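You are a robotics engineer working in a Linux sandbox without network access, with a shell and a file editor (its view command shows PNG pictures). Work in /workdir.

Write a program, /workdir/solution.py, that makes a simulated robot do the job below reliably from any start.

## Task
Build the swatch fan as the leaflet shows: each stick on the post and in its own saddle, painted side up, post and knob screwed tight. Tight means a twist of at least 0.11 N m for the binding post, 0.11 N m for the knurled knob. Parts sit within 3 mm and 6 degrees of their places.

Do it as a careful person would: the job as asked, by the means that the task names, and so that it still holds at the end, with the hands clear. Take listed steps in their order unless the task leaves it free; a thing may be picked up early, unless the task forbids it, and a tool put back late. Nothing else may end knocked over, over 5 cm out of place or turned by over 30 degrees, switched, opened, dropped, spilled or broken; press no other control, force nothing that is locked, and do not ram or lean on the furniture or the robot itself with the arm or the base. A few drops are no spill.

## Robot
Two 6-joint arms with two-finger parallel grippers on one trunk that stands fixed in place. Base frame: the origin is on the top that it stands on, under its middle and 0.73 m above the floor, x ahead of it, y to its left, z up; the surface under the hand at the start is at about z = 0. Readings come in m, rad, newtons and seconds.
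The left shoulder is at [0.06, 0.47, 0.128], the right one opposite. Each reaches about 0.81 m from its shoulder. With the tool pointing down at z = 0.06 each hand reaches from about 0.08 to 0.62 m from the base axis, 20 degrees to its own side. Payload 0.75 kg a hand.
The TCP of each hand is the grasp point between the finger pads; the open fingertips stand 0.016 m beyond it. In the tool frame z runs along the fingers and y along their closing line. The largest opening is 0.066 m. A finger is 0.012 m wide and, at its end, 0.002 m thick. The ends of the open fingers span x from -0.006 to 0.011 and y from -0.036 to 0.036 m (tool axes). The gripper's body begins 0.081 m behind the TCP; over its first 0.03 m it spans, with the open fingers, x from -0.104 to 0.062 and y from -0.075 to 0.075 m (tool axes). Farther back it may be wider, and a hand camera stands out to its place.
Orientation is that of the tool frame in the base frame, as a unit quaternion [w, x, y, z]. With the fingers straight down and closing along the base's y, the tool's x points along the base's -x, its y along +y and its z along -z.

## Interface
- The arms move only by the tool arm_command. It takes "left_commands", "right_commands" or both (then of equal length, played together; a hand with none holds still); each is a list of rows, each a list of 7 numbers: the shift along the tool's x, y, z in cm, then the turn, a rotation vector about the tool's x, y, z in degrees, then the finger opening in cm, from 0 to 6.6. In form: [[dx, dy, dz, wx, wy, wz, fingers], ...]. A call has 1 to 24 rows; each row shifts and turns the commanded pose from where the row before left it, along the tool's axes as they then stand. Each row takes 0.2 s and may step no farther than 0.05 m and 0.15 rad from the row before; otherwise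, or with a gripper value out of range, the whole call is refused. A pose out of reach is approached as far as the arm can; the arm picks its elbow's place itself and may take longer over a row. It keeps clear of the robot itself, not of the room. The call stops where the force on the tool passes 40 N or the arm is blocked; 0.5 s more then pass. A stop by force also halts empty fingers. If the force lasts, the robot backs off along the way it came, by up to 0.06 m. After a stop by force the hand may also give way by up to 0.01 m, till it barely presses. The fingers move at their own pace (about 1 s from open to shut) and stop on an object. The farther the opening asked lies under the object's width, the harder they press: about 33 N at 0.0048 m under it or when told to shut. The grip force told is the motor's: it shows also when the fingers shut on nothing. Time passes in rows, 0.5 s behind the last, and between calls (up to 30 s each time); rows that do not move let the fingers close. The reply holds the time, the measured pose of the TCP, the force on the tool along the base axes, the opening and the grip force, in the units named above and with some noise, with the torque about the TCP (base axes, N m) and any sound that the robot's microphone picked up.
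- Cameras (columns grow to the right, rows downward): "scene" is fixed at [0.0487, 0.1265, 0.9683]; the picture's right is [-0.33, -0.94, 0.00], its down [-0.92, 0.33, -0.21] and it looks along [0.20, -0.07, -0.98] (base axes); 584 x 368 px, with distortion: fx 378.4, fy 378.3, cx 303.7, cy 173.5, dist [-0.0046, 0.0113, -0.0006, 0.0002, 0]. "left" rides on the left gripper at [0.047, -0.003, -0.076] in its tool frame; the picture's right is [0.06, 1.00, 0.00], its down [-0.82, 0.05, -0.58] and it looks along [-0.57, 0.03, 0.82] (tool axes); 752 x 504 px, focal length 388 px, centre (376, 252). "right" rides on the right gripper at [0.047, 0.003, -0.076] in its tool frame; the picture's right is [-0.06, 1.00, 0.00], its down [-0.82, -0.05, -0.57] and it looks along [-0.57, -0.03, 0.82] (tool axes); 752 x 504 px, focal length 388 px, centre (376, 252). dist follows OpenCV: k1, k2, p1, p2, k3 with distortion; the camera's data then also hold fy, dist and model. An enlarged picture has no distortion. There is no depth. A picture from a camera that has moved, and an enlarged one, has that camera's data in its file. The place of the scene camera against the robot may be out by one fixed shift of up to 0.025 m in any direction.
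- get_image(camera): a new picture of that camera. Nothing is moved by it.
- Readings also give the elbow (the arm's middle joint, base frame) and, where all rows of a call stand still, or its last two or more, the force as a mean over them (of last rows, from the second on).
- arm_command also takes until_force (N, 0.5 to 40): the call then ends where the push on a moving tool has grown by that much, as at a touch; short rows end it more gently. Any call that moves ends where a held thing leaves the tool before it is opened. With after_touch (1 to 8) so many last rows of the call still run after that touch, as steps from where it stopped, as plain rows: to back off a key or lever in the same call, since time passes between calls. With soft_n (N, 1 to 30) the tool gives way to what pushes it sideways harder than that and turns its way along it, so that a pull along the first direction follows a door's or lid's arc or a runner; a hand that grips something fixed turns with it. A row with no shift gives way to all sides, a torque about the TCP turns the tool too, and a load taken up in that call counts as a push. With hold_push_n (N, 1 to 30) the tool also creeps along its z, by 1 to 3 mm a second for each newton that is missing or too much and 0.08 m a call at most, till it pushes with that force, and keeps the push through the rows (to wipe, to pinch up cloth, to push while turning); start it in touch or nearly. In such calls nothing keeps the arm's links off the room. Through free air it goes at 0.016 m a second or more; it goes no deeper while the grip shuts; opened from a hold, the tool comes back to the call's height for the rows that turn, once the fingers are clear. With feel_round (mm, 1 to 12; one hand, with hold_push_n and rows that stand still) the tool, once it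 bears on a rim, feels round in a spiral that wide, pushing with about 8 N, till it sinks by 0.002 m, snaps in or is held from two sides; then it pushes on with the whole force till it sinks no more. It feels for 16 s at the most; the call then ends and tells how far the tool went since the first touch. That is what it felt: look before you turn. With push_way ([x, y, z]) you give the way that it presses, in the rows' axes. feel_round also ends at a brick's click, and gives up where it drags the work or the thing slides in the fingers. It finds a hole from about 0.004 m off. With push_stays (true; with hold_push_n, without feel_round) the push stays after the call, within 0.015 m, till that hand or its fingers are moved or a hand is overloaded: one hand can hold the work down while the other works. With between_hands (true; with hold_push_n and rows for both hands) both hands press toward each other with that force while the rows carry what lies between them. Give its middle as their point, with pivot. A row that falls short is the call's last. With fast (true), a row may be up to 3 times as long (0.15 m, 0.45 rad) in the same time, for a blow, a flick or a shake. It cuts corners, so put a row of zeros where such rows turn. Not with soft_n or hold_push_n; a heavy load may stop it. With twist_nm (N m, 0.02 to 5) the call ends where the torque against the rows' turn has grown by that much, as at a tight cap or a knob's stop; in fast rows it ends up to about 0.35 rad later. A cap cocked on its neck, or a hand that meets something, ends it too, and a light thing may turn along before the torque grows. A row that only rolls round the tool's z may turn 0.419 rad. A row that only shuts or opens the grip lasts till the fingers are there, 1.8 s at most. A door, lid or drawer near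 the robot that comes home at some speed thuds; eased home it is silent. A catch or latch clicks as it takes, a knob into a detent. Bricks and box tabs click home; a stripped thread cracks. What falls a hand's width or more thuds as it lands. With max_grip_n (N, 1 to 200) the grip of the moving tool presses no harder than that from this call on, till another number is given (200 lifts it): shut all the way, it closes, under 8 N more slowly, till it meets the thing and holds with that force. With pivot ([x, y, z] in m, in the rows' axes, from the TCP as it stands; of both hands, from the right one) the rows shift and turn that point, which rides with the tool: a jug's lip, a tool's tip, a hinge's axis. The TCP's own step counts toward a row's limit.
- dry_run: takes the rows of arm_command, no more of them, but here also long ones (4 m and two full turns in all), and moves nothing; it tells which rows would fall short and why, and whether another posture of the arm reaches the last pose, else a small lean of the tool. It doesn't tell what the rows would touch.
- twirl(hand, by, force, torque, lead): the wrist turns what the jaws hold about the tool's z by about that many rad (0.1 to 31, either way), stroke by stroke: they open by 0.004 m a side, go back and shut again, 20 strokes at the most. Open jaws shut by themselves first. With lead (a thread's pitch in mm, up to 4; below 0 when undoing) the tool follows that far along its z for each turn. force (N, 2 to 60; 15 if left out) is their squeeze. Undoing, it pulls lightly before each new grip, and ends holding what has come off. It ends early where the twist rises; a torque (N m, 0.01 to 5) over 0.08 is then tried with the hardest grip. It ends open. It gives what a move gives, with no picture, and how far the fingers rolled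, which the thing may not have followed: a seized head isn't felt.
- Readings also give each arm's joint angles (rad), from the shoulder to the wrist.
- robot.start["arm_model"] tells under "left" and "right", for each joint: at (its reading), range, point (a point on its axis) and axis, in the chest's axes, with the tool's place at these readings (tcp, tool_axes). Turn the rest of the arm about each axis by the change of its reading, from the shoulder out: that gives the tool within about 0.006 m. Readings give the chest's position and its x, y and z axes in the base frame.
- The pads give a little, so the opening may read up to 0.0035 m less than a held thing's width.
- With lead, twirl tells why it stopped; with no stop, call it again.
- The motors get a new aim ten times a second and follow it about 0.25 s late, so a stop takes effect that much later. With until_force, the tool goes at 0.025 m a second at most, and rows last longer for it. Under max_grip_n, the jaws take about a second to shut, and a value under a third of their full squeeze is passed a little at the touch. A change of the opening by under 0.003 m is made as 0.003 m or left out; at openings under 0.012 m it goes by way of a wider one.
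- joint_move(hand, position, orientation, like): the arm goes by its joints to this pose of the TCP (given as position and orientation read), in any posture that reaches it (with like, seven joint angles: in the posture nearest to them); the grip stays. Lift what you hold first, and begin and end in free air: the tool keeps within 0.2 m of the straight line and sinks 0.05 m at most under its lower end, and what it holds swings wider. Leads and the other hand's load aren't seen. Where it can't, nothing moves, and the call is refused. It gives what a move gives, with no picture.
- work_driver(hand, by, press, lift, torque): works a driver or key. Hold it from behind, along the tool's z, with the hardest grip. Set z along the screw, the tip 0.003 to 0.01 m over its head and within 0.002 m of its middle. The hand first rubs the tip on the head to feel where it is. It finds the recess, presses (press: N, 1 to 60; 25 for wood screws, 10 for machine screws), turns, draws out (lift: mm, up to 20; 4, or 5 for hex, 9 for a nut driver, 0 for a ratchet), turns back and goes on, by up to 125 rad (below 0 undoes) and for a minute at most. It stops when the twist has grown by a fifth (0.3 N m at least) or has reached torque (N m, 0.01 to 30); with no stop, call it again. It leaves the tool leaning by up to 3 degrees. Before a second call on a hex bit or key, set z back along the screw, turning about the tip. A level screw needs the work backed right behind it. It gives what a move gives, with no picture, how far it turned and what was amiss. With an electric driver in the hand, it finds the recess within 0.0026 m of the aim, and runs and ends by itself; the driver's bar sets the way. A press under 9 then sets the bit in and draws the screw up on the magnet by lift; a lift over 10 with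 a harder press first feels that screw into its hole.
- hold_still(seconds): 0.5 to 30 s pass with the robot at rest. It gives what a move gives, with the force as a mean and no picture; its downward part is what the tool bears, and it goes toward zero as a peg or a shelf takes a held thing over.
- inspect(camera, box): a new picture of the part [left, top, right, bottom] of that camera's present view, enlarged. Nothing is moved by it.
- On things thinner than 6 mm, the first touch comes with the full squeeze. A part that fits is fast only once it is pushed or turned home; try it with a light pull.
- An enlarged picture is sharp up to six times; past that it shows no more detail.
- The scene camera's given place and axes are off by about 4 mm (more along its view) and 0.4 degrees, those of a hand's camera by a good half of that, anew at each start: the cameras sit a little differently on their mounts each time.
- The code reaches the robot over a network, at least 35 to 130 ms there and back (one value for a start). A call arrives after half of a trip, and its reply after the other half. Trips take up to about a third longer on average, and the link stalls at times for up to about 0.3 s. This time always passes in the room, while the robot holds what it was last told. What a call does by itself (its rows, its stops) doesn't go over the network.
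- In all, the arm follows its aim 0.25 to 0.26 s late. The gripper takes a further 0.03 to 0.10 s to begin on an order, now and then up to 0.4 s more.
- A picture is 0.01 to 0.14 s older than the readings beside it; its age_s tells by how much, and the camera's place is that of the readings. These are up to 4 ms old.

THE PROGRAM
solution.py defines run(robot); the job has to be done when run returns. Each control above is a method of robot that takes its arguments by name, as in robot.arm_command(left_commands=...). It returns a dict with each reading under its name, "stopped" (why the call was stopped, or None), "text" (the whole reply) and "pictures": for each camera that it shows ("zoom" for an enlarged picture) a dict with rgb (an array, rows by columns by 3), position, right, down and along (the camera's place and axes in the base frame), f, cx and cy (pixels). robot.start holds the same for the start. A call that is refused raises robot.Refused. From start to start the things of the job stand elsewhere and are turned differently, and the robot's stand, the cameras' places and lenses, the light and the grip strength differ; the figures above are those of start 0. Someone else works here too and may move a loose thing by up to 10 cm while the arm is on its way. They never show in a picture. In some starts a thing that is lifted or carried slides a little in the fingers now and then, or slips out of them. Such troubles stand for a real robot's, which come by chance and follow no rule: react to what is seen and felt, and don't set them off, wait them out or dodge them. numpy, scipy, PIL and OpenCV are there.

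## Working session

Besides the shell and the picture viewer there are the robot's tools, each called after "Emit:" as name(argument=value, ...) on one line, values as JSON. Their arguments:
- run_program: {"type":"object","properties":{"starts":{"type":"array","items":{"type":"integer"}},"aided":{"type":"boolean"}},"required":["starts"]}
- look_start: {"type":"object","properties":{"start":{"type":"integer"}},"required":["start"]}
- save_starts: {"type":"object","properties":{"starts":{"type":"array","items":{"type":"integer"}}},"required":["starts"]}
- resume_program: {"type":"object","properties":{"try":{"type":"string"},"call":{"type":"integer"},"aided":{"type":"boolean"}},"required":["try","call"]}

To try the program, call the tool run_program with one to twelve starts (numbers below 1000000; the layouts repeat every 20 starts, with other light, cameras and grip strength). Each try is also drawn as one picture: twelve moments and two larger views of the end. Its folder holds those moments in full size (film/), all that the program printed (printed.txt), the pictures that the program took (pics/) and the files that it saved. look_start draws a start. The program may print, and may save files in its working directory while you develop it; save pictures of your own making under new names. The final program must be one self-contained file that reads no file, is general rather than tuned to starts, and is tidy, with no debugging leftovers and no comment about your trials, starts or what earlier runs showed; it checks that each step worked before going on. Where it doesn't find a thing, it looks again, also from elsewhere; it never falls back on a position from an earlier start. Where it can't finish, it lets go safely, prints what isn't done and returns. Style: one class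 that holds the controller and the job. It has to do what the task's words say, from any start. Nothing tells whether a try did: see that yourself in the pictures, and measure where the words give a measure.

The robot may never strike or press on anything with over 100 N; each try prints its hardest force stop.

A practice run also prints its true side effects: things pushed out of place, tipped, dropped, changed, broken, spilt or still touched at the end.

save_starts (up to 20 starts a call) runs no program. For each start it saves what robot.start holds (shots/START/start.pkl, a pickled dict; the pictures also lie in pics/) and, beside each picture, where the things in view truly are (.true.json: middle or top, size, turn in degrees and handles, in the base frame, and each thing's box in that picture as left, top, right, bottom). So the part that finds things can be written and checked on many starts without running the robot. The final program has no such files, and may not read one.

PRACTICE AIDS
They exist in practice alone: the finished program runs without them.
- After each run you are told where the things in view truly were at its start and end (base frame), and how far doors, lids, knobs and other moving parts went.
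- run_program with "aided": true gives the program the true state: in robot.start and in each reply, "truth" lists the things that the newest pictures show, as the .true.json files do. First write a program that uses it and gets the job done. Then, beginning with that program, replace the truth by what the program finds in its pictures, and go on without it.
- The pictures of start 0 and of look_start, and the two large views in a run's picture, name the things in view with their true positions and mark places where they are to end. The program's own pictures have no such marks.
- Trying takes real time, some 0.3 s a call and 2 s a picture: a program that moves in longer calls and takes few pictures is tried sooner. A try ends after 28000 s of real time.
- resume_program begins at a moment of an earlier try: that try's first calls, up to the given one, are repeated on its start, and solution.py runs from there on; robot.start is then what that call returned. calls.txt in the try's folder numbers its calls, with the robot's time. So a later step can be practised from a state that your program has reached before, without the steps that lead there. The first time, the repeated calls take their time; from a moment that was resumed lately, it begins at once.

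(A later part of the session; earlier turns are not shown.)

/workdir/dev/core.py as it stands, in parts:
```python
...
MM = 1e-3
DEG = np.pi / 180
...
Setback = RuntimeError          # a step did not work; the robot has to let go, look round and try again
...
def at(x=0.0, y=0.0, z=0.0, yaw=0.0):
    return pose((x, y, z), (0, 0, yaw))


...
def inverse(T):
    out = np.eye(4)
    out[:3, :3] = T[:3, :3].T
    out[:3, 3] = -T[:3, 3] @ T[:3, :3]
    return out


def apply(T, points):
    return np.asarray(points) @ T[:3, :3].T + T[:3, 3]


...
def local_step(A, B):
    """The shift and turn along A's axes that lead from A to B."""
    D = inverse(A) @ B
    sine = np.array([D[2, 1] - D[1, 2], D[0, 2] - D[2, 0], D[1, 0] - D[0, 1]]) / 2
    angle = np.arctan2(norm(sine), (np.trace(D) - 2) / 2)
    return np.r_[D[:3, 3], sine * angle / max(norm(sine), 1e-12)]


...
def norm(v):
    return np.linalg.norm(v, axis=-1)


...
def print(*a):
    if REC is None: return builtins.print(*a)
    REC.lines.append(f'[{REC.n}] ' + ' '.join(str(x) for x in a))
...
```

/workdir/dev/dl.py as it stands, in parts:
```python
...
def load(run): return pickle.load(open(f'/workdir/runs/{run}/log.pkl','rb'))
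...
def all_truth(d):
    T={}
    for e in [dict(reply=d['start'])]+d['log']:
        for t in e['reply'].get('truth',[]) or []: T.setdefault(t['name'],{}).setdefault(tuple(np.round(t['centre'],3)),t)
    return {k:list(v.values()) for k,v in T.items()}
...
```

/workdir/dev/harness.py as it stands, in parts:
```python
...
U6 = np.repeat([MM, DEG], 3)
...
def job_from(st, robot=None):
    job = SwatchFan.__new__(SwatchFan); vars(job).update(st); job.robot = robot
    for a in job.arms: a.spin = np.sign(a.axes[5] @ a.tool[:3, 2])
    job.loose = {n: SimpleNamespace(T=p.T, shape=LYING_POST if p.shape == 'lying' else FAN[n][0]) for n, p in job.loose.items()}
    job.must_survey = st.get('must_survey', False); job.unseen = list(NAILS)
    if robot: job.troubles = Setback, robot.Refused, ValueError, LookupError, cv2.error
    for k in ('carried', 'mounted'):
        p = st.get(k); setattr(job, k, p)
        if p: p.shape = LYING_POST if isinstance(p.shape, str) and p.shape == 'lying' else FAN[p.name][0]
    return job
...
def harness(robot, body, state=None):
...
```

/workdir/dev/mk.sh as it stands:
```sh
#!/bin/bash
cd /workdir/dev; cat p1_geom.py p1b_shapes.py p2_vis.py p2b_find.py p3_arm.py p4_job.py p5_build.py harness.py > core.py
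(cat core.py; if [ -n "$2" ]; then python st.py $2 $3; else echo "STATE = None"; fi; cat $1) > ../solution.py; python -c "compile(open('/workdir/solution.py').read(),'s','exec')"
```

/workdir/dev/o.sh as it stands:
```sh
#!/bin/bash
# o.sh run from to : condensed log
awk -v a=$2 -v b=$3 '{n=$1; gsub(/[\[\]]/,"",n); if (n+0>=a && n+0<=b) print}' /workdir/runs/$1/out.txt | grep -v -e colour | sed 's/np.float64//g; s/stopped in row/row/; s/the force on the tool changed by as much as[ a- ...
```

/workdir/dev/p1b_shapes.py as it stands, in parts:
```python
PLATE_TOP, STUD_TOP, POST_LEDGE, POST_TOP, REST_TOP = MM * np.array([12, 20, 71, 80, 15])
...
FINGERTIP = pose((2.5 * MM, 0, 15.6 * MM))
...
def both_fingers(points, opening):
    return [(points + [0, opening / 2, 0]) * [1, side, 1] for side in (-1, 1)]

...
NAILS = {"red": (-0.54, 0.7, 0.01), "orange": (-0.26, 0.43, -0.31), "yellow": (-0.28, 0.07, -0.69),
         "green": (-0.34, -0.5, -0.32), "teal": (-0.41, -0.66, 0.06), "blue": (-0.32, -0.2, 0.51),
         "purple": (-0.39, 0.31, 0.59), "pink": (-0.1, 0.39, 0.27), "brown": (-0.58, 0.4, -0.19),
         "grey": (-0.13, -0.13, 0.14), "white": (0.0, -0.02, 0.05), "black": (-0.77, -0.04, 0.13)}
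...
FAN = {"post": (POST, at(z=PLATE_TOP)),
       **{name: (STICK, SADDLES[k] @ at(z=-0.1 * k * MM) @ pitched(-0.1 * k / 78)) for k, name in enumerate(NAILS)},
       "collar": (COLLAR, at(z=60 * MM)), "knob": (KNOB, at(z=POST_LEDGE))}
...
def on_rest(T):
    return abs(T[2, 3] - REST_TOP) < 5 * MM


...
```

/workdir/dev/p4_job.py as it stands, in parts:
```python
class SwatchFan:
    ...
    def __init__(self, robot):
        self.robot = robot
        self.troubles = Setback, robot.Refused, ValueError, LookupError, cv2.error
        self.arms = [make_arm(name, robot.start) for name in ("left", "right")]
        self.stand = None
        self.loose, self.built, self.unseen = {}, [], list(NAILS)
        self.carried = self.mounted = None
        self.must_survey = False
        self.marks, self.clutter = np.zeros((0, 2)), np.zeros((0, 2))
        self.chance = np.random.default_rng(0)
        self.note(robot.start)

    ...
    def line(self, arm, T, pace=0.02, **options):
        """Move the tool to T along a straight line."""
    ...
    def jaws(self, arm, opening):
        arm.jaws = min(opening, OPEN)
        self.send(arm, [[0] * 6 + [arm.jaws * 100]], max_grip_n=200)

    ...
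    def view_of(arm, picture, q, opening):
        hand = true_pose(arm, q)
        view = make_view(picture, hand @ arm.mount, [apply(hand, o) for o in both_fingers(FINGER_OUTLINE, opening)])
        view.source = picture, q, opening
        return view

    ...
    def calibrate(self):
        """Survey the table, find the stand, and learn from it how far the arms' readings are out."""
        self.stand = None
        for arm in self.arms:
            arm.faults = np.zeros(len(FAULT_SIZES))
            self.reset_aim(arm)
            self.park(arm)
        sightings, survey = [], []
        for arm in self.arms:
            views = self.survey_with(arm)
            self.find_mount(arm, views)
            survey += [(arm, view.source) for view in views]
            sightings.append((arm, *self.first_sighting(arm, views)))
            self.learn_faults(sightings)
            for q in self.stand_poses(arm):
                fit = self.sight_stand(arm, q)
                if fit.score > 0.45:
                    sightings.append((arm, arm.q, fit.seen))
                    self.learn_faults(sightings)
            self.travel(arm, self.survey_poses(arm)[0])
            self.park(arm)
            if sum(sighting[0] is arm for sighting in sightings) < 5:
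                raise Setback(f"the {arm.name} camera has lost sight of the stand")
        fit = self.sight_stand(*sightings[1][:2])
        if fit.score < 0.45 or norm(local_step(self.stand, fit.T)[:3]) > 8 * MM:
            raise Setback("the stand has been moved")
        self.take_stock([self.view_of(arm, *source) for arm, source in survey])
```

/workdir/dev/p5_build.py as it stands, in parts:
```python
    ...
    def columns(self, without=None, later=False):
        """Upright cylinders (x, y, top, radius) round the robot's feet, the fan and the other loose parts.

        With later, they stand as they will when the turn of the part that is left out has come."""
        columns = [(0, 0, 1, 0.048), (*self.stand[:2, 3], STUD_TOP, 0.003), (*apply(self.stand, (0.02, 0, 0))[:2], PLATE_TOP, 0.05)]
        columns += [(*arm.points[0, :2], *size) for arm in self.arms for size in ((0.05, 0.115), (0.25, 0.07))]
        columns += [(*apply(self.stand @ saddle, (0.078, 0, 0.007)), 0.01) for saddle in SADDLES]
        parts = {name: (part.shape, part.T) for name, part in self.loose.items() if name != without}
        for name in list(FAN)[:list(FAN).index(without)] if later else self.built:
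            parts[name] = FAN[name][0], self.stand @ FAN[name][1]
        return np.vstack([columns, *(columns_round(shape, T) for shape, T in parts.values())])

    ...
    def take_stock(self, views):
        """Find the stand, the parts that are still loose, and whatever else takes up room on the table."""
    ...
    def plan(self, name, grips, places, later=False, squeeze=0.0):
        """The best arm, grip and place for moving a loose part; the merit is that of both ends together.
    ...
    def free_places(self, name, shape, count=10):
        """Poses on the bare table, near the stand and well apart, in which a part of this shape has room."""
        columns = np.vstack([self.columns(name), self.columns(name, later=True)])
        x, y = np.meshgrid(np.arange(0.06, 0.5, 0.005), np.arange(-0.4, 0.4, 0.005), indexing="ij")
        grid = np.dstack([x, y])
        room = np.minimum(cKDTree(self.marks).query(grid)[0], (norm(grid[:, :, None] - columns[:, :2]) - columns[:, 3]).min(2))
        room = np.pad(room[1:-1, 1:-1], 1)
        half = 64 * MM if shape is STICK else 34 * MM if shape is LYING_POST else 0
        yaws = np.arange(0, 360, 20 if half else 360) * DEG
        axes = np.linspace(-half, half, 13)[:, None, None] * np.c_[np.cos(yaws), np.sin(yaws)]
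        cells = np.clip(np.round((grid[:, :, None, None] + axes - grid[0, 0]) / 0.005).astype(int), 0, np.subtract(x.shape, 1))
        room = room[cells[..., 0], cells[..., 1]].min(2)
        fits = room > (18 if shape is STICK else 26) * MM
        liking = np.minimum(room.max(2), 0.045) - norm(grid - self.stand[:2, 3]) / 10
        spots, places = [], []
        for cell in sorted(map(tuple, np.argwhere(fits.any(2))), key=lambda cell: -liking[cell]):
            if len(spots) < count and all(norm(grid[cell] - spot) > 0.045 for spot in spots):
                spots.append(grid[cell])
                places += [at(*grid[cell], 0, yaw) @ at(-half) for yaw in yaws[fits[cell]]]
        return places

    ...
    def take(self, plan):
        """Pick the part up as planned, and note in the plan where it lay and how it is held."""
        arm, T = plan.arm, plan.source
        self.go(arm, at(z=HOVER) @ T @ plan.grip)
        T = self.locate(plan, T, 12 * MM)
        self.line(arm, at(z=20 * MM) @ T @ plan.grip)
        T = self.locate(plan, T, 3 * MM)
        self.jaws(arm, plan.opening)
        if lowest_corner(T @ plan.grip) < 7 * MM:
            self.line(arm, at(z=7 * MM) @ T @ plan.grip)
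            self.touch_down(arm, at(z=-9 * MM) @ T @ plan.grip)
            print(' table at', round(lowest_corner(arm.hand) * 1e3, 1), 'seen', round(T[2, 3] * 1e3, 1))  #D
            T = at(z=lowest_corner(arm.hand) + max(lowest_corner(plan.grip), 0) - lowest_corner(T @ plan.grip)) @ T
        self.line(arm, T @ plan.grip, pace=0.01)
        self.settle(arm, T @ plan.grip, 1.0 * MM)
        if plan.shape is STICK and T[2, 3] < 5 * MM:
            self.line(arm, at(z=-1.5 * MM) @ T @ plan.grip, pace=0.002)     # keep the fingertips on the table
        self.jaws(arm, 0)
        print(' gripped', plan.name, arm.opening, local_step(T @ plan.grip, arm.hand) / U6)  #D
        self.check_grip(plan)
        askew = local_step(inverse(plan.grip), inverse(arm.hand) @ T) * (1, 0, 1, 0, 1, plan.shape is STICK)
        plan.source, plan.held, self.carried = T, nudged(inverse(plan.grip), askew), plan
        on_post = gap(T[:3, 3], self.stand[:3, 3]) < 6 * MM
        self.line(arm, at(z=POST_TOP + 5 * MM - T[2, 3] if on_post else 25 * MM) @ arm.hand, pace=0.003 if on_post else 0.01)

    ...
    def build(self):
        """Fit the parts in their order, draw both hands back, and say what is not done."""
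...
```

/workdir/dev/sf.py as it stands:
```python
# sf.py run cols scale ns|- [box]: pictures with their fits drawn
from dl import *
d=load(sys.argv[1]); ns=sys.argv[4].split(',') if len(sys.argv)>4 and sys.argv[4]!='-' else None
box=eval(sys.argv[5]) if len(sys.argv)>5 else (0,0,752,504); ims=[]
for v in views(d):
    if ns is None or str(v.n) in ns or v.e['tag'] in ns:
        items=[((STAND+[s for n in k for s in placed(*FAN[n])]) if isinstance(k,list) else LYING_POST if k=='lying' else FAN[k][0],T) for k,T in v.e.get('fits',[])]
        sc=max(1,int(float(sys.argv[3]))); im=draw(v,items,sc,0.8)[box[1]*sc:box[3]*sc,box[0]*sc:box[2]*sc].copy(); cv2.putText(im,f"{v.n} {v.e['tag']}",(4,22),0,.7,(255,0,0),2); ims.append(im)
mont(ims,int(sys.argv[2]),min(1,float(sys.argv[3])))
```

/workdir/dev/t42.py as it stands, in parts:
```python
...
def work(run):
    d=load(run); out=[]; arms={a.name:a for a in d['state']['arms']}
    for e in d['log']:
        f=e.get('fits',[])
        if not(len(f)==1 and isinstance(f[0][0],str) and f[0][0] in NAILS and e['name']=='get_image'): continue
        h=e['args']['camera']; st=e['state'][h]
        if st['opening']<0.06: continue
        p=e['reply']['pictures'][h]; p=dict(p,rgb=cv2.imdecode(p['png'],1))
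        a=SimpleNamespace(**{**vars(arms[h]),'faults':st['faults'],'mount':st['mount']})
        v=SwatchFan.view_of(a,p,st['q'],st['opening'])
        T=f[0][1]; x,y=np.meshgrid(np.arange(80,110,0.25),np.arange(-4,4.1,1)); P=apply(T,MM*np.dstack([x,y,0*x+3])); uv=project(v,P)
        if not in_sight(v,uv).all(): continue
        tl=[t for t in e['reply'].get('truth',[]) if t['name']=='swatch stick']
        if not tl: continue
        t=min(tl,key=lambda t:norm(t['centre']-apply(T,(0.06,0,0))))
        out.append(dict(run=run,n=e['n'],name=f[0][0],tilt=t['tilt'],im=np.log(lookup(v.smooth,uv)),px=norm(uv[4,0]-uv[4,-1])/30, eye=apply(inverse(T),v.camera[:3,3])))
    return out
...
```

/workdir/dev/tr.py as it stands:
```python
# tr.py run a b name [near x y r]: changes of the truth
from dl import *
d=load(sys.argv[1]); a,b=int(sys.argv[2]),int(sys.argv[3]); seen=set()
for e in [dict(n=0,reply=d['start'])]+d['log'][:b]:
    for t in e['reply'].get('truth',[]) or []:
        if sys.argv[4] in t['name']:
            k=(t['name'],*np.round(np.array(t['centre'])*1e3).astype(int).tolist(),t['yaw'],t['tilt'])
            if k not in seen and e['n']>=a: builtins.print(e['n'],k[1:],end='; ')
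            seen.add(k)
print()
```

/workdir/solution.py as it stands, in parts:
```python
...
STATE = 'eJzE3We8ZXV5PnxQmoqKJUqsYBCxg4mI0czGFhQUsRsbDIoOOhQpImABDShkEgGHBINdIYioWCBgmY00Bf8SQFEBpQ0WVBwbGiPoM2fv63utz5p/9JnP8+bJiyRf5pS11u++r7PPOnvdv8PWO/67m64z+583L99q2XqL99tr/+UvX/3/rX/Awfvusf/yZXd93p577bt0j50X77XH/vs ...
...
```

```bash
cd /workdir/dev; ./o.sh 038_start106 0 400 130 | grep -v -e "stop: row" -e locate -e "fan 0" -e "sight "; python tr.py 038_start106 3 400 stick | tr ';' '\n' | awk '{printf "%s;", $0}' | cut -c1-3000
```

```text
[1] plan red ('right', (38.5), 'lean', 0, 'place', array([ 210., -157., 15.]), 6, 'from', 6)
[6] face 0.014 2.168
[6] turn left 4 [12.01 12.53 18.02 18.41 -inf -8.31 0.7 6.29]
[6] plan red False
[6] plan red False
[6] plan red False
[6] plan red ('left', (20.3), 'lean', 24, 'place', array([367., 220., 0.]), -120, 'from', -85)
[19] gripped red 0.0148 [ 0.17 -0.57 -0.8 0.04 -0.1 0.36]
[28] set down [-0.98 -0.95 4.19 -0.31 0.37 0.15]
[44] table at 1.2 seen -0.4
[47] gripped red 0.0148 [-0.21 0. 0.22 0.04 0.01 0.21]
[59] plan red ('left', (38.5), 'lean', 0, 'place', array([296., 100., 0.]), -31, 'from', -31)
[64] face 2.223 0.413
[64] plan red ('left', (32.8), 'lean', 0, 'place', array([195., 18., 45.]), 75, 'from', 64)
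[77] table at 0.4 seen 0.7
[80] gripped red 0.0148 [ 0.17 0.38 0.03 -0.02 -0.08 0.21]
[103] place red 0.72 [ 0.61 0.04 0.13 -0.03 -0.07 0.24]
[103] plan white ('left', (38.9), 'lean', 0, 'place', array([175., 195., 15.]), -88, 'from', -88)
[108] face 0.14 0.036
[108] BEFORE white False
[108] turn left 9 [17.09 17.93 18.27 18.39 -2.65 -0.64 0.08 6.84]
[108] plan white ('left', (34.9), 'lean', 0, 'place', array([391., 288., 0.]), -100, 'from', 92)
[120] gripped white 0.0097 [ 0.63 0.16 -0.59 -0.05 0.09 -0.11]
[130] set down [ 1.94 -0.63 0.83 -0.26 -0.32 0.26]
[146] table at 1.1 seen -1.1
[149] gripped white 0.0146 [ 0.12 0.96 0.36 -0.04 0.28 0.18]
[161] plan white ('left', (38.0), 'lean', 0, 'place', array([370., 149., 0.]), -9, 'from', -9)
[166] FAIL white the white is not where it was
[173] plan white ('left', (38.5), 'lean', 0, 'place', array([370., 149., 0.]), -9, 'from', -9)
[177] FAIL white the white is not where it was
[184] plan white ('left', (38.2), 'lean', 0, 'place', array([370., 149., 0.]), -9, 'from', -9)
[188] FAIL white the white is not where it was
[195] plan grey ('left', (38.6), 'lean', 0, 'place', array([281., 196., 15.]), -88, 'from', -88)
[199] face 0.747 0.112
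[199] BEFORE grey False
[199] turn right 4 [-inf -inf -inf -inf 0.28 1.22 1.41 6.74]
[199] plan grey ('left', (26.5), 'lean', 24, 'place', array([ 359., -107., 0.]), -80, 'from', 92)
[211] gripped grey 0.0148 [ 0.1 -0.17 -0.3 0.06 -0.01 0.22]
[227] set down [-0.19 -0.33 3.72 -0.2 -0.01 -0.1 ]
[236] FAIL grey the grey is not where it was
[243] plan grey ('right', (38.6), 'lean', 0, 'place', array([ 359., -107., 0.]), 10, 'from', 10)
[247] FAIL grey the grey is not where it was
[254] plan black ('right', (38.7), 'lean', 0, 'place', array([ 262., -153., 15.]), 100, 'from', 100)
[258] face 2.701 1.306
[258] BEFORE black False
[258] turn left 1 [ -inf -inf -inf 18.1 -inf -inf -inf -2.18]
[258] plan black ('left', (19.7), 'lean', 24, 'place', array([341., 117., 0.]), 100, 'from', -80)
[271] gripped black 0.0148 [ 0.76 0.81 0.47 0.03 -0.17 -0.02]
[281] set down [-1.15 1.04 5.44 0.29 0.03 0.15]
[297] table at 1.2 seen -1.3
[300] gripped black 0.0146 [ 0.01 -0.3 0.81 -0.1 -0.15 0.09]
[312] plan black ('left', (38.7), 'lean', 0, 'place', array([315., 255., 0.]), -80, 'from', -80)
[317] face 0.027 0.587
[317] AFTER black True
[317] plan black ('left', (38.2), 'lean', 0, 'place', array([314., 257., -0.]), 5, 'from', 5)
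[322] face 0.018 3.072
[322] BEFORE black True
[322] turn left 1 [ -inf -inf -inf 18.38 -inf -inf -inf -2.54]
[322] plan black ('left', (37.7), 'lean', 0, 'place', array([341., 117., 0.]), 100, 'from', -85)
[335] table at 6.9 seen 1.8
[337] gripped black 0.0 [ 0.17 -0.14 -0.13 -0.08 0.03 -0.03]
[337] FAIL black the black is not between the fingers
16 (233, -216, 32, -82.0, 19); 17 (233, -217, 26, -82.0, 11); 18 (233, -216, 26, -82.0, 11); 19 (213, -218, 16, -85.0, 180); 19 (237, -215, 26, -77.0, 11); 20 (213, -218, 41, -85.0, 180); 20 (237, -216, 18, -77.0, 0); 21 (215, -217, 111, -85.0, 179); 22 (337, 168, 107, -121.0, 180); 22 (193, 252, 8, -89.0, 0); 23 (337, 168, 9, -121.0, 176); 24 (336, 168, 9, -121.0, 176); 25 (336, 167, 3, -121.0, 179); 26 (335, 167, 3, -121.0, 179); 27 (337, 166, 3, -121.0, 179); 28 (336, 166, 3, -121.0, 179); 29 (336, 166, 2, -121.0, 179); 48 (335, 166, 27, -121.0, 178); 49 (340, 173, 61, -121.0, 151); 50 (353, 194, 81, -119.0, 112); 51 (364, 216, 79, 59.0, 77); 52 (365, 217, 72, 56.0, 76); 53 (349, 189, 62, 58.0, 64); 54 (338, 173, 50, 60.0, 46); 55 (328, 158, 35, 61.0, 29); 56 (322, 151, 17, 63.0, 13); 57 (321, 150, 3, 63.0, 0); 80 (321, 149, 3, 63.0, 0); 81 (322, 149, 28, 63.0, 0); 82 (322, 149, 110, 63.0, 0); 83 (209, 77, 111, 74.0, 0); 84 (209, 77, 95, 74.0, 0); 85 (209, 77, 94, 74.0, 0); 87 (210, 77, 85, 75.0, 0); 88 (210, 75, 84, 75.0, 1); 91 (210, 76, 85, 75.0, 0); 93 (210, 76, 79, 75.0, 0); 95 (210, 75, 69, 75.0, 0); 97 (209, 76, 29, 75.0, 0); 98 (209, 77, 27, 75.0, 0); 121 (175, 253, 42, 92.0, 0); 122 (175, 253, 108, 92.0, 0); 123 (365, 223, 110, -73.0, 0); 124 (382, 226, 110, -100.0, 0); 125 (382, 227, 18, -100.0, 0); 126 (381, 228, 18, -100.0, 0); 127 (382, 227, 3, -100.0, 0); 129 (383, 226, 3, -100.0, 0); 131 (383, 225, 3, -100.0,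 0); 149 (384, 225, 3, -98.0, 0); 150 (383, 226, 26, -98.0, 0); 151 (385, 232, 63, -98.0, 30); 152 (388, 258, 81, -97.0, 70); 153 (392, 281, 79, 77.0, 105); 154 (393, 282, 72, 75.0, 105); 155 (388, 248, 62, 77.0, 115); 156 (387, 229, 50, 73.0, 133); 157 (390, 210, 33, 68.0, 150); 158 (399, 199, 16, 59.0, 165); 159 (398, 197, 2, 59.0, 179); 212 (279, 255, 31, 92.0, 11); 213 (278, 257, 102, 92.0, 11); 214 (371, -105, 95, -58.0, 20); 215 (363, -157, 105, -80.0, 11); 216 (368, -168, 12, -80.0, 8); 217 (369, -168, 12, -80.0, 8); 218 (368, -168, 11, -80.0, 7); 219 (367, -168, 11, -80.0, 7); 220 (368, -168, 10, -80.0, 6); 222 (368, -169, 10, -80.0, 6); 224 (367, -166, 5, -80.0, 2); 225 (367, -166, 6, -80.0, 2); 226 (369, -169, 6, -80.0, 1); 228 (369, -169, 3, -80.0, 0); 235 (368, -90, 3, -78.0, 0); 271 (269, -213, 18, -81.0, 0); 272 (269, -213, 45, -81.0, 0); 273 (263, -201, 122, -81.0, 0); 274 (345, 137, 109, 75.0, 10); 275 (330, 176, 120, 99.0, 0); 276 (330, 175, 20, 100.0, 0); 277 (330, 176, 20, 100.0, 0); 278 (329, 177, 10, 99.0, 0); 280 (330, 176, 9, 99.0, 0); 282 (328, 177, 3, 99.0, 0); 301 (328, 177, 28, 99.0, 0); 302 (329, 168, 63, 99.0, 30); 303 (335, 145, 81, 98.0, 69); 304 (338, 121, 79, -79.0, 104); 305 (337, 121, 72, -79.0, 105); 306 (333, 155, 62, -80.0, 115); 307 (328, 173, 50, -82.0, 133); 308 (323, 188, 33, -84.0, 151); 309 (320, 195, 15, -86.0, 167); 310 (320, 197, 2, -86.0, 179); ;
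```

```bash
cd /workdir/dev; python - <<'E'
from dl import *
for run in ['033_start100','033_start101','033_start107','032_start5','032_start10']:
    d=load(run); A=all_truth(d); S=[t for t in d['start']['truth'] if t['name']=='swatch stick']
    for r in A['stick rest'][:2]:
        builtins.print(run,{k:v for k,v in r.items() if k!='box'})
        R=at(*r['centre'][:2],0,r['yaw']*DEG)
        builtins.print(np.array(sorted([tuple(apply(inverse(R),t['centre'])[:2]*1e3) for t in S if norm(np.subtract(t['centre'],r['centre']))<0.12],key=lambda p:p[1])).round().tolist())
    del d
builtins.print(S[0])
E
python sf.py 038_start106 2 1 258,317,322,108
```

```text
033_start100 {'name': 'stick rest', 'centre': [0.331, 0.322, 0.008], 'size': [0.11, 0.215, 0.015], 'yaw': -96.0, 'tilt': 0, 'foot_top_z': [0.0, 0.015]}
[[-2.0, -87.0], [-2.0, -52.0], [-2.0, -18.0], [-2.0, 19.0], [-3.0, 53.0], [-3.0, 86.0]]
033_start100 {'name': 'stick rest', 'centre': [0.266, -0.159, 0.008], 'size': [0.11, 0.215, 0.015], 'yaw': -75.0, 'tilt': 0, 'foot_top_z': [0.0, 0.015]}
[[2.0, -89.0], [3.0, -52.0], [2.0, -17.0], [2.0, 16.0], [3.0, 52.0], [2.0, 89.0]]
033_start101 {'name': 'stick rest', 'centre': [0.251, -0.275, 0.008], 'size': [0.11, 0.215, 0.015], 'yaw': -90.0, 'tilt': 0, 'foot_top_z': [0.0, 0.015]}
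[[3.0, -88.0], [3.0, -52.0], [2.0, -16.0], [2.0, 17.0], [2.0, 53.0], [2.0, 89.0]]
033_start101 {'name': 'stick rest', 'centre': [0.226, 0.169, 0.008], 'size': [0.11, 0.215, 0.015], 'yaw': -106.0, 'tilt': 0, 'foot_top_z': [0.0, 0.015]}
[[-2.0, -86.0], [-3.0, -53.0], [-2.0, -18.0], [-2.0, 19.0], [-3.0, 53.0], [-3.0, 87.0]]
033_start107 {'name': 'stick rest', 'centre': [0.213, 0.271, 0.008], 'size': [0.11, 0.215, 0.015], 'yaw': -90.0, 'tilt': 0, 'foot_top_z': [0.0, 0.015]}
[[-3.0, -86.0], [-3.0, -53.0], [-2.0, -19.0], [-2.0, 19.0], [-2.0, 52.0], [-2.0, 86.0]]
033_start107 {'name': 'stick rest', 'centre': [0.251, -0.209, 0.008], 'size': [0.11, 0.215, 0.015], 'yaw': -79.0, 'tilt': 0, 'foot_top_z': [0.0, 0.015]}
[[2.0, -89.0], [2.0, -53.0], [2.0, -17.0], [2.0, 16.0], [3.0, 52.0], [3.0, 88.0]]
032_start5 {'name': 'stick rest', 'centre': [0.258, -0.233, 0.008], 'size': [0.11, 0.215, 0.015], 'yaw': -72.0, 'tilt': 0, 'foot_top_z': [0.0, 0.015]}
[[2.0, -88.0], [2.0, -52.0], [2.0, -16.0], [2.0, 16.0], [2.0, 53.0], [2.0, 89.0]]
032_start5 {'name': 'stick rest', 'centre': [0.271, 0.19, 0.008], 'size': [0.11, 0.215, 0.015], 'yaw': -59.0, 'tilt': 0, 'foot_top_z': [0.0, 0.015]}
[[-1.0, -87.0], [-1.0, -53.0], [-2.0, -19.0], [-2.0, 18.0], [-3.0, 52.0], [-2.0, 85.0]]
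032_start10 {'name': 'stick rest', 'centre': [0.291, 0.216, 0.008], 'size': [0.11, 0.215, 0.015], 'yaw': -99.0, 'tilt': 0, 'foot_top_z': [0.0, 0.015]}
[[-3.0, -86.0], [-2.0, -52.0], [-2.0, -19.0], [-2.0, 19.0], [-1.0, 52.0], [-2.0, 87.0]]
032_start10 {'name': 'stick rest', 'centre': [0.285, -0.251, 0.008], 'size': [0.11, 0.215, 0.015], 'yaw': -91.0, 'tilt': 0, 'foot_top_z': [0.0, 0.015]}
[[2.0, -89.0], [2.0, -53.0], [2.0, -17.0], [2.0, 16.0], [2.0, 52.0], [2.0, 88.0]]
{'name': 'swatch stick', 'centre': [0.268, -0.253, 0.018], 'size': [0.136, 0.017, 0.005], 'yaw': -90.0, 'tilt': 0, 'foot_top_z': [0.015, 0.02]}
```

View /workdir/tmp/m.png

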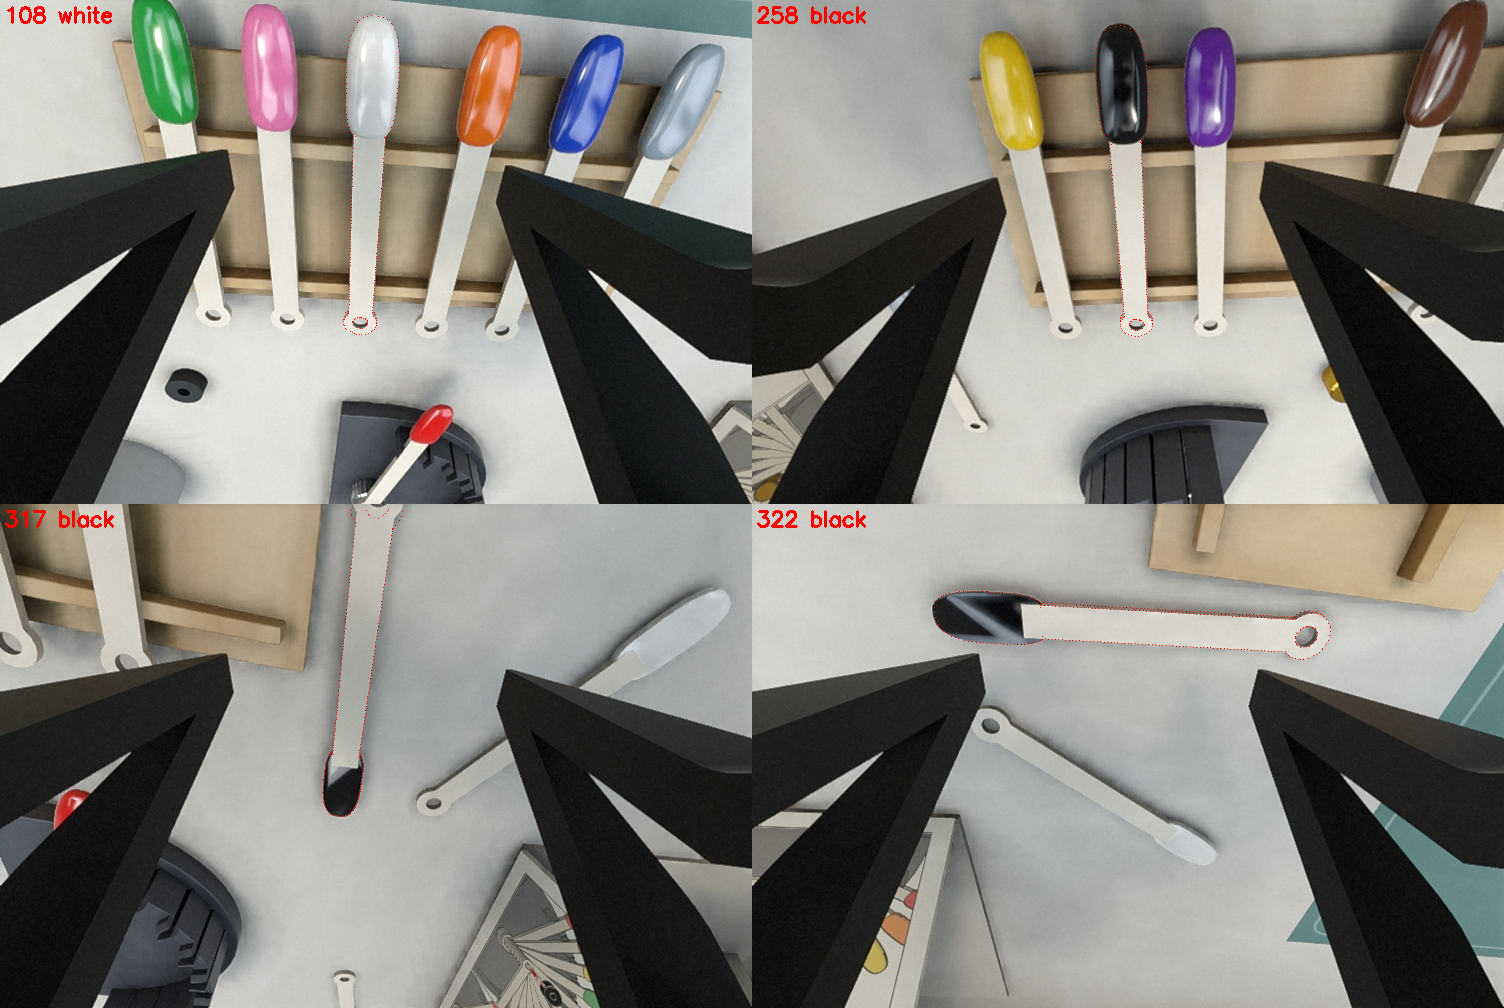

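```bash
cd /workdir/dev; python - <<'E'
s=open('p5_build.py').read()
s=s.replace('''        columns = [(0, 0, 1, 0.048), (*self.stand[:2, 3], STUD_TOP, 0.003), (*apply(self.stand, (0.02, 0, 0))[:2], PLATE_TOP, 0.05)]
''','''        columns = [(0, 0, 1, 0.048), (*self.stand[:2, 3], STUD_TOP, 0.003)]
        columns += [(*apply(self.stand, (x, y, PLATE_TOP)), r) for x, y, r in ((0.02, 0, 0.05), (0, 0.06, 0.028), (0, -0.06, 0.028))]
''')
s=s.replace('''        parts = {name: (part.shape, part.T) for name, part in self.loose.items() if name != without}
''','''        if without in NAILS and self.loose[without].T[2, 3] < 10 * MM:
            columns += self.ledges
        parts = {name: (part.shape, part.T) for name, part in self.loose.items() if name != without}
''')
s=s.replace('''        columns = np.vstack([self.columns(name), self.columns(name, later=True)])
''','''        columns = np.vstack([self.columns(name), self.columns(name, later=True), *self.ledges])
''')
s=s.replace('''        print(' gripped', plan.name, arm.opening, local_step(T @ plan.grip, arm.hand) / U6)  #D
''','''        print(' gripped', plan.name, arm.opening, local_step(T @ plan.grip, arm.hand) / U6)  #D
        if arm.opening < 2 * MM:                                            # something may have held the fingers up
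            self.ledges += [(*apply(arm.hand, tip)[:2], 4 * MM, 4 * MM) for tip in both_fingers(FINGERTIP[:3, 3], plan.opening)]
''')
open('p5_build.py','w').write(s)
s=open('p4_job.py').read()
s=s.replace('''        self.marks, self.clutter = np.zeros((0, 2)), np.zeros((0, 2))
''','''        self.marks, self.clutter, self.ledges = np.zeros((0, 2)), np.zeros((0, 2)), []
''')
s=s.replace('''        self.take_stock([self.view_of(arm, *source) for arm, source in survey])''','''        self.take_stock([self.view_of(arm, *source) for arm, source in survey])
        self.ledges = [(*apply(part.T, (x * MM, y * MM, 0))[:2], 3.5 * MM, 13 * MM) for part in self.loose.values()
                       if on_rest(part.T) for x in range(14, 103, 11) for y in (-9, 9)]''')
open('p4_job.py','w').write(s)
s=open('harness.py').read()
s=s.replace("job.unseen = list(NAILS)\n","job.unseen = list(NAILS); job.ledges = st.get('ledges', [])\n")
open('harness.py','w').write(s)
E
cat > e15.py <<'E'
def body(job, rec):
    rng = np.random.default_rng(int(abs(rec.start['left_position'][0] * 1e4 + rec.start['right_position'][1] * 1e6)))
    names = list(FAN); todo = set(rng.choice(names[1:13], 3, replace=False)) | {names[int(rng.choice([0, 13, 14]))]}
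    take = job.take
    def take_and_drop(plan):
        take(plan)
        if plan.name in todo:
            todo.discard(plan.name); arm = plan.arm
            try: job.line(arm, at(z=rng.uniform(0, 0.06)) @ arm.hand)
            except Setback: pass
            job.jaws(arm, arm.opening + 8 * MM); job.jaws(arm, 0)
            raise Setback('drop ' + plan.name)
    job.take = take_and_drop
    try: job.build()
    finally: del job.take
_state_of = state_of
def state_of(job): return {k: v for k, v in _state_of(job).items() if k != 'take'}
def run(robot): harness(robot, body, STATE)
E
./mk.sh e15.py; cat t24.py
```

```text
from dl import *
import core
core.print=lambda *a:None
f=lambda p:f"{p.arm.name[0]}{round(np.arctan2(p.grip[0,2],-p.grip[2,2])/DEG)}:{round(p.merit)}"
for s in map(int,sys.argv[1:]):
    j=caljob(s); t=time.time(); out=[]
    j.take=lambda p:None
    def sd(p): out.append(f'[{p.name} {f(p)} {(j.loose[p.name].T[:2,3]*1e3).round()}>{(p.place[:2,3]*1e3).round()}]'); return p.place
    j.set_down=sd
    for name in FAN:
        if j.built==['post']: j.clear_the_way(); out.append('|')
        p=j.make_ready(name)
        if p is None: out.append(name+' FAIL')
        elif p.merit<22: out.append(name+' '+f(p))
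        j.loose.pop(name); j.built.append(name)
    builtins.print(s,' '.join(out).replace('.',''),round(time.time()-t),flush=True)
```

```bash
cd /workdir/dev; (timeout 500 python t24.py 0 1 2 3 4 5 6 7 8 9 > /workdir/tmp/a.txt 2>&1 &) ; timeout 500 python t24.py 10 11 12 13 14 15 16 17 18 19 > /workdir/tmp/b.txt 2>&1; sleep 10; cat /workdir/tmp/a.txt /workdir/tmp/b.txt | cut -c1-260
```

```text
0 [post l-35:38 [106 295]>[363 121]] | 5
1 [post r0:38 [171 -60]>[ 364 -117]] [post r-35:29 [ 364 -117]>[353  89]] [grey l0:36 [291  92]>[373  95]] | 15
2 [post r0:36 [ 309 -150]>[  68 -148]] [post r-35:28 [  68 -148]>[298  97]] [knob l0:39 [327  19]>[315  85]] | grey l-12:20 17
3 [post l20:37 [476 351]>[144  68]] [post l-28:35 [144  68]>[184 160]] [collar l0:39 [376 101]>[120 135]] | 23
4 [post l-35:38 [481 294]>[112 -10]] | 5
5 [post l0:38 [342  -1]>[351  53]] [post l-28:24 [351  53]>[323 -77]] [green l0:33 [229  93]>[116  77]] | 18
6 [post l-28:35 [369 374]>[298  86]] [collar l0:39 [336  -2]>[345 100]] | 11
7 [post l20:36 [111  82]>[ 71 140]] [post l-35:24 [ 71 140]>[114 -54]] [knob r0:39 [ 257 -107]>[130   0]] [collar l0:39 [343  45]>[ 90 135]] | 14
8 [post r-28:22 [118   5]>[378   2]] | 4
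9 [post l-28:34 [305 148]>[313 -42]] | 4
10 [post l20:36 [131 -10]>[177  51]] [post l-28:26 [177  51]>[187 -12]] [knob l0:39 [310  91]>[165  90]] | 18
11 [post l-35:38 [444 192]>[109 -34]] | 5
12 [post l-35:38 [139 258]>[358  33]] | 6
13 [post l-28:34 [115  89]>[172  18]] | grey l0:18 7
14 [post l-35:23 [119 196]>[114  -9]] [collar l0:37 [371  85]>[130 135]] | 10
15 [post l-20:31 [ 78 -10]>[273 199]] [post l-35:38 [273 199]>[308 111]] [knob r0:39 [341 -31]>[ 105 -115]] | 23
16 [post l0:39 [389  90]>[153  34]] [post r-35:26 [153  34]>[117  65]] | 12
17 [post l0:38 [314  89]>[ 64 127]] [post l-35:26 [ 64 127]>[ 64 121]] | 14
18 [post l-28:34 [473 246]>[359 121]] [blue l0:34 [272 200]>[146 -22]] [collar l0:39 [390  66]>[135  85]] | [yellow r0:27 [443 -54]>[ 191 -233]] 11
19 [post l0:37 [ 83 280]>[104  37]] [post l-28:26 [104  37]>[124 175]] [green l0:34 [215 235]>[343 225]] [pink l0:36 [248 247]>[ 94 178]] [knob l0:39 [327 133]>[105 -85]] | 14
```

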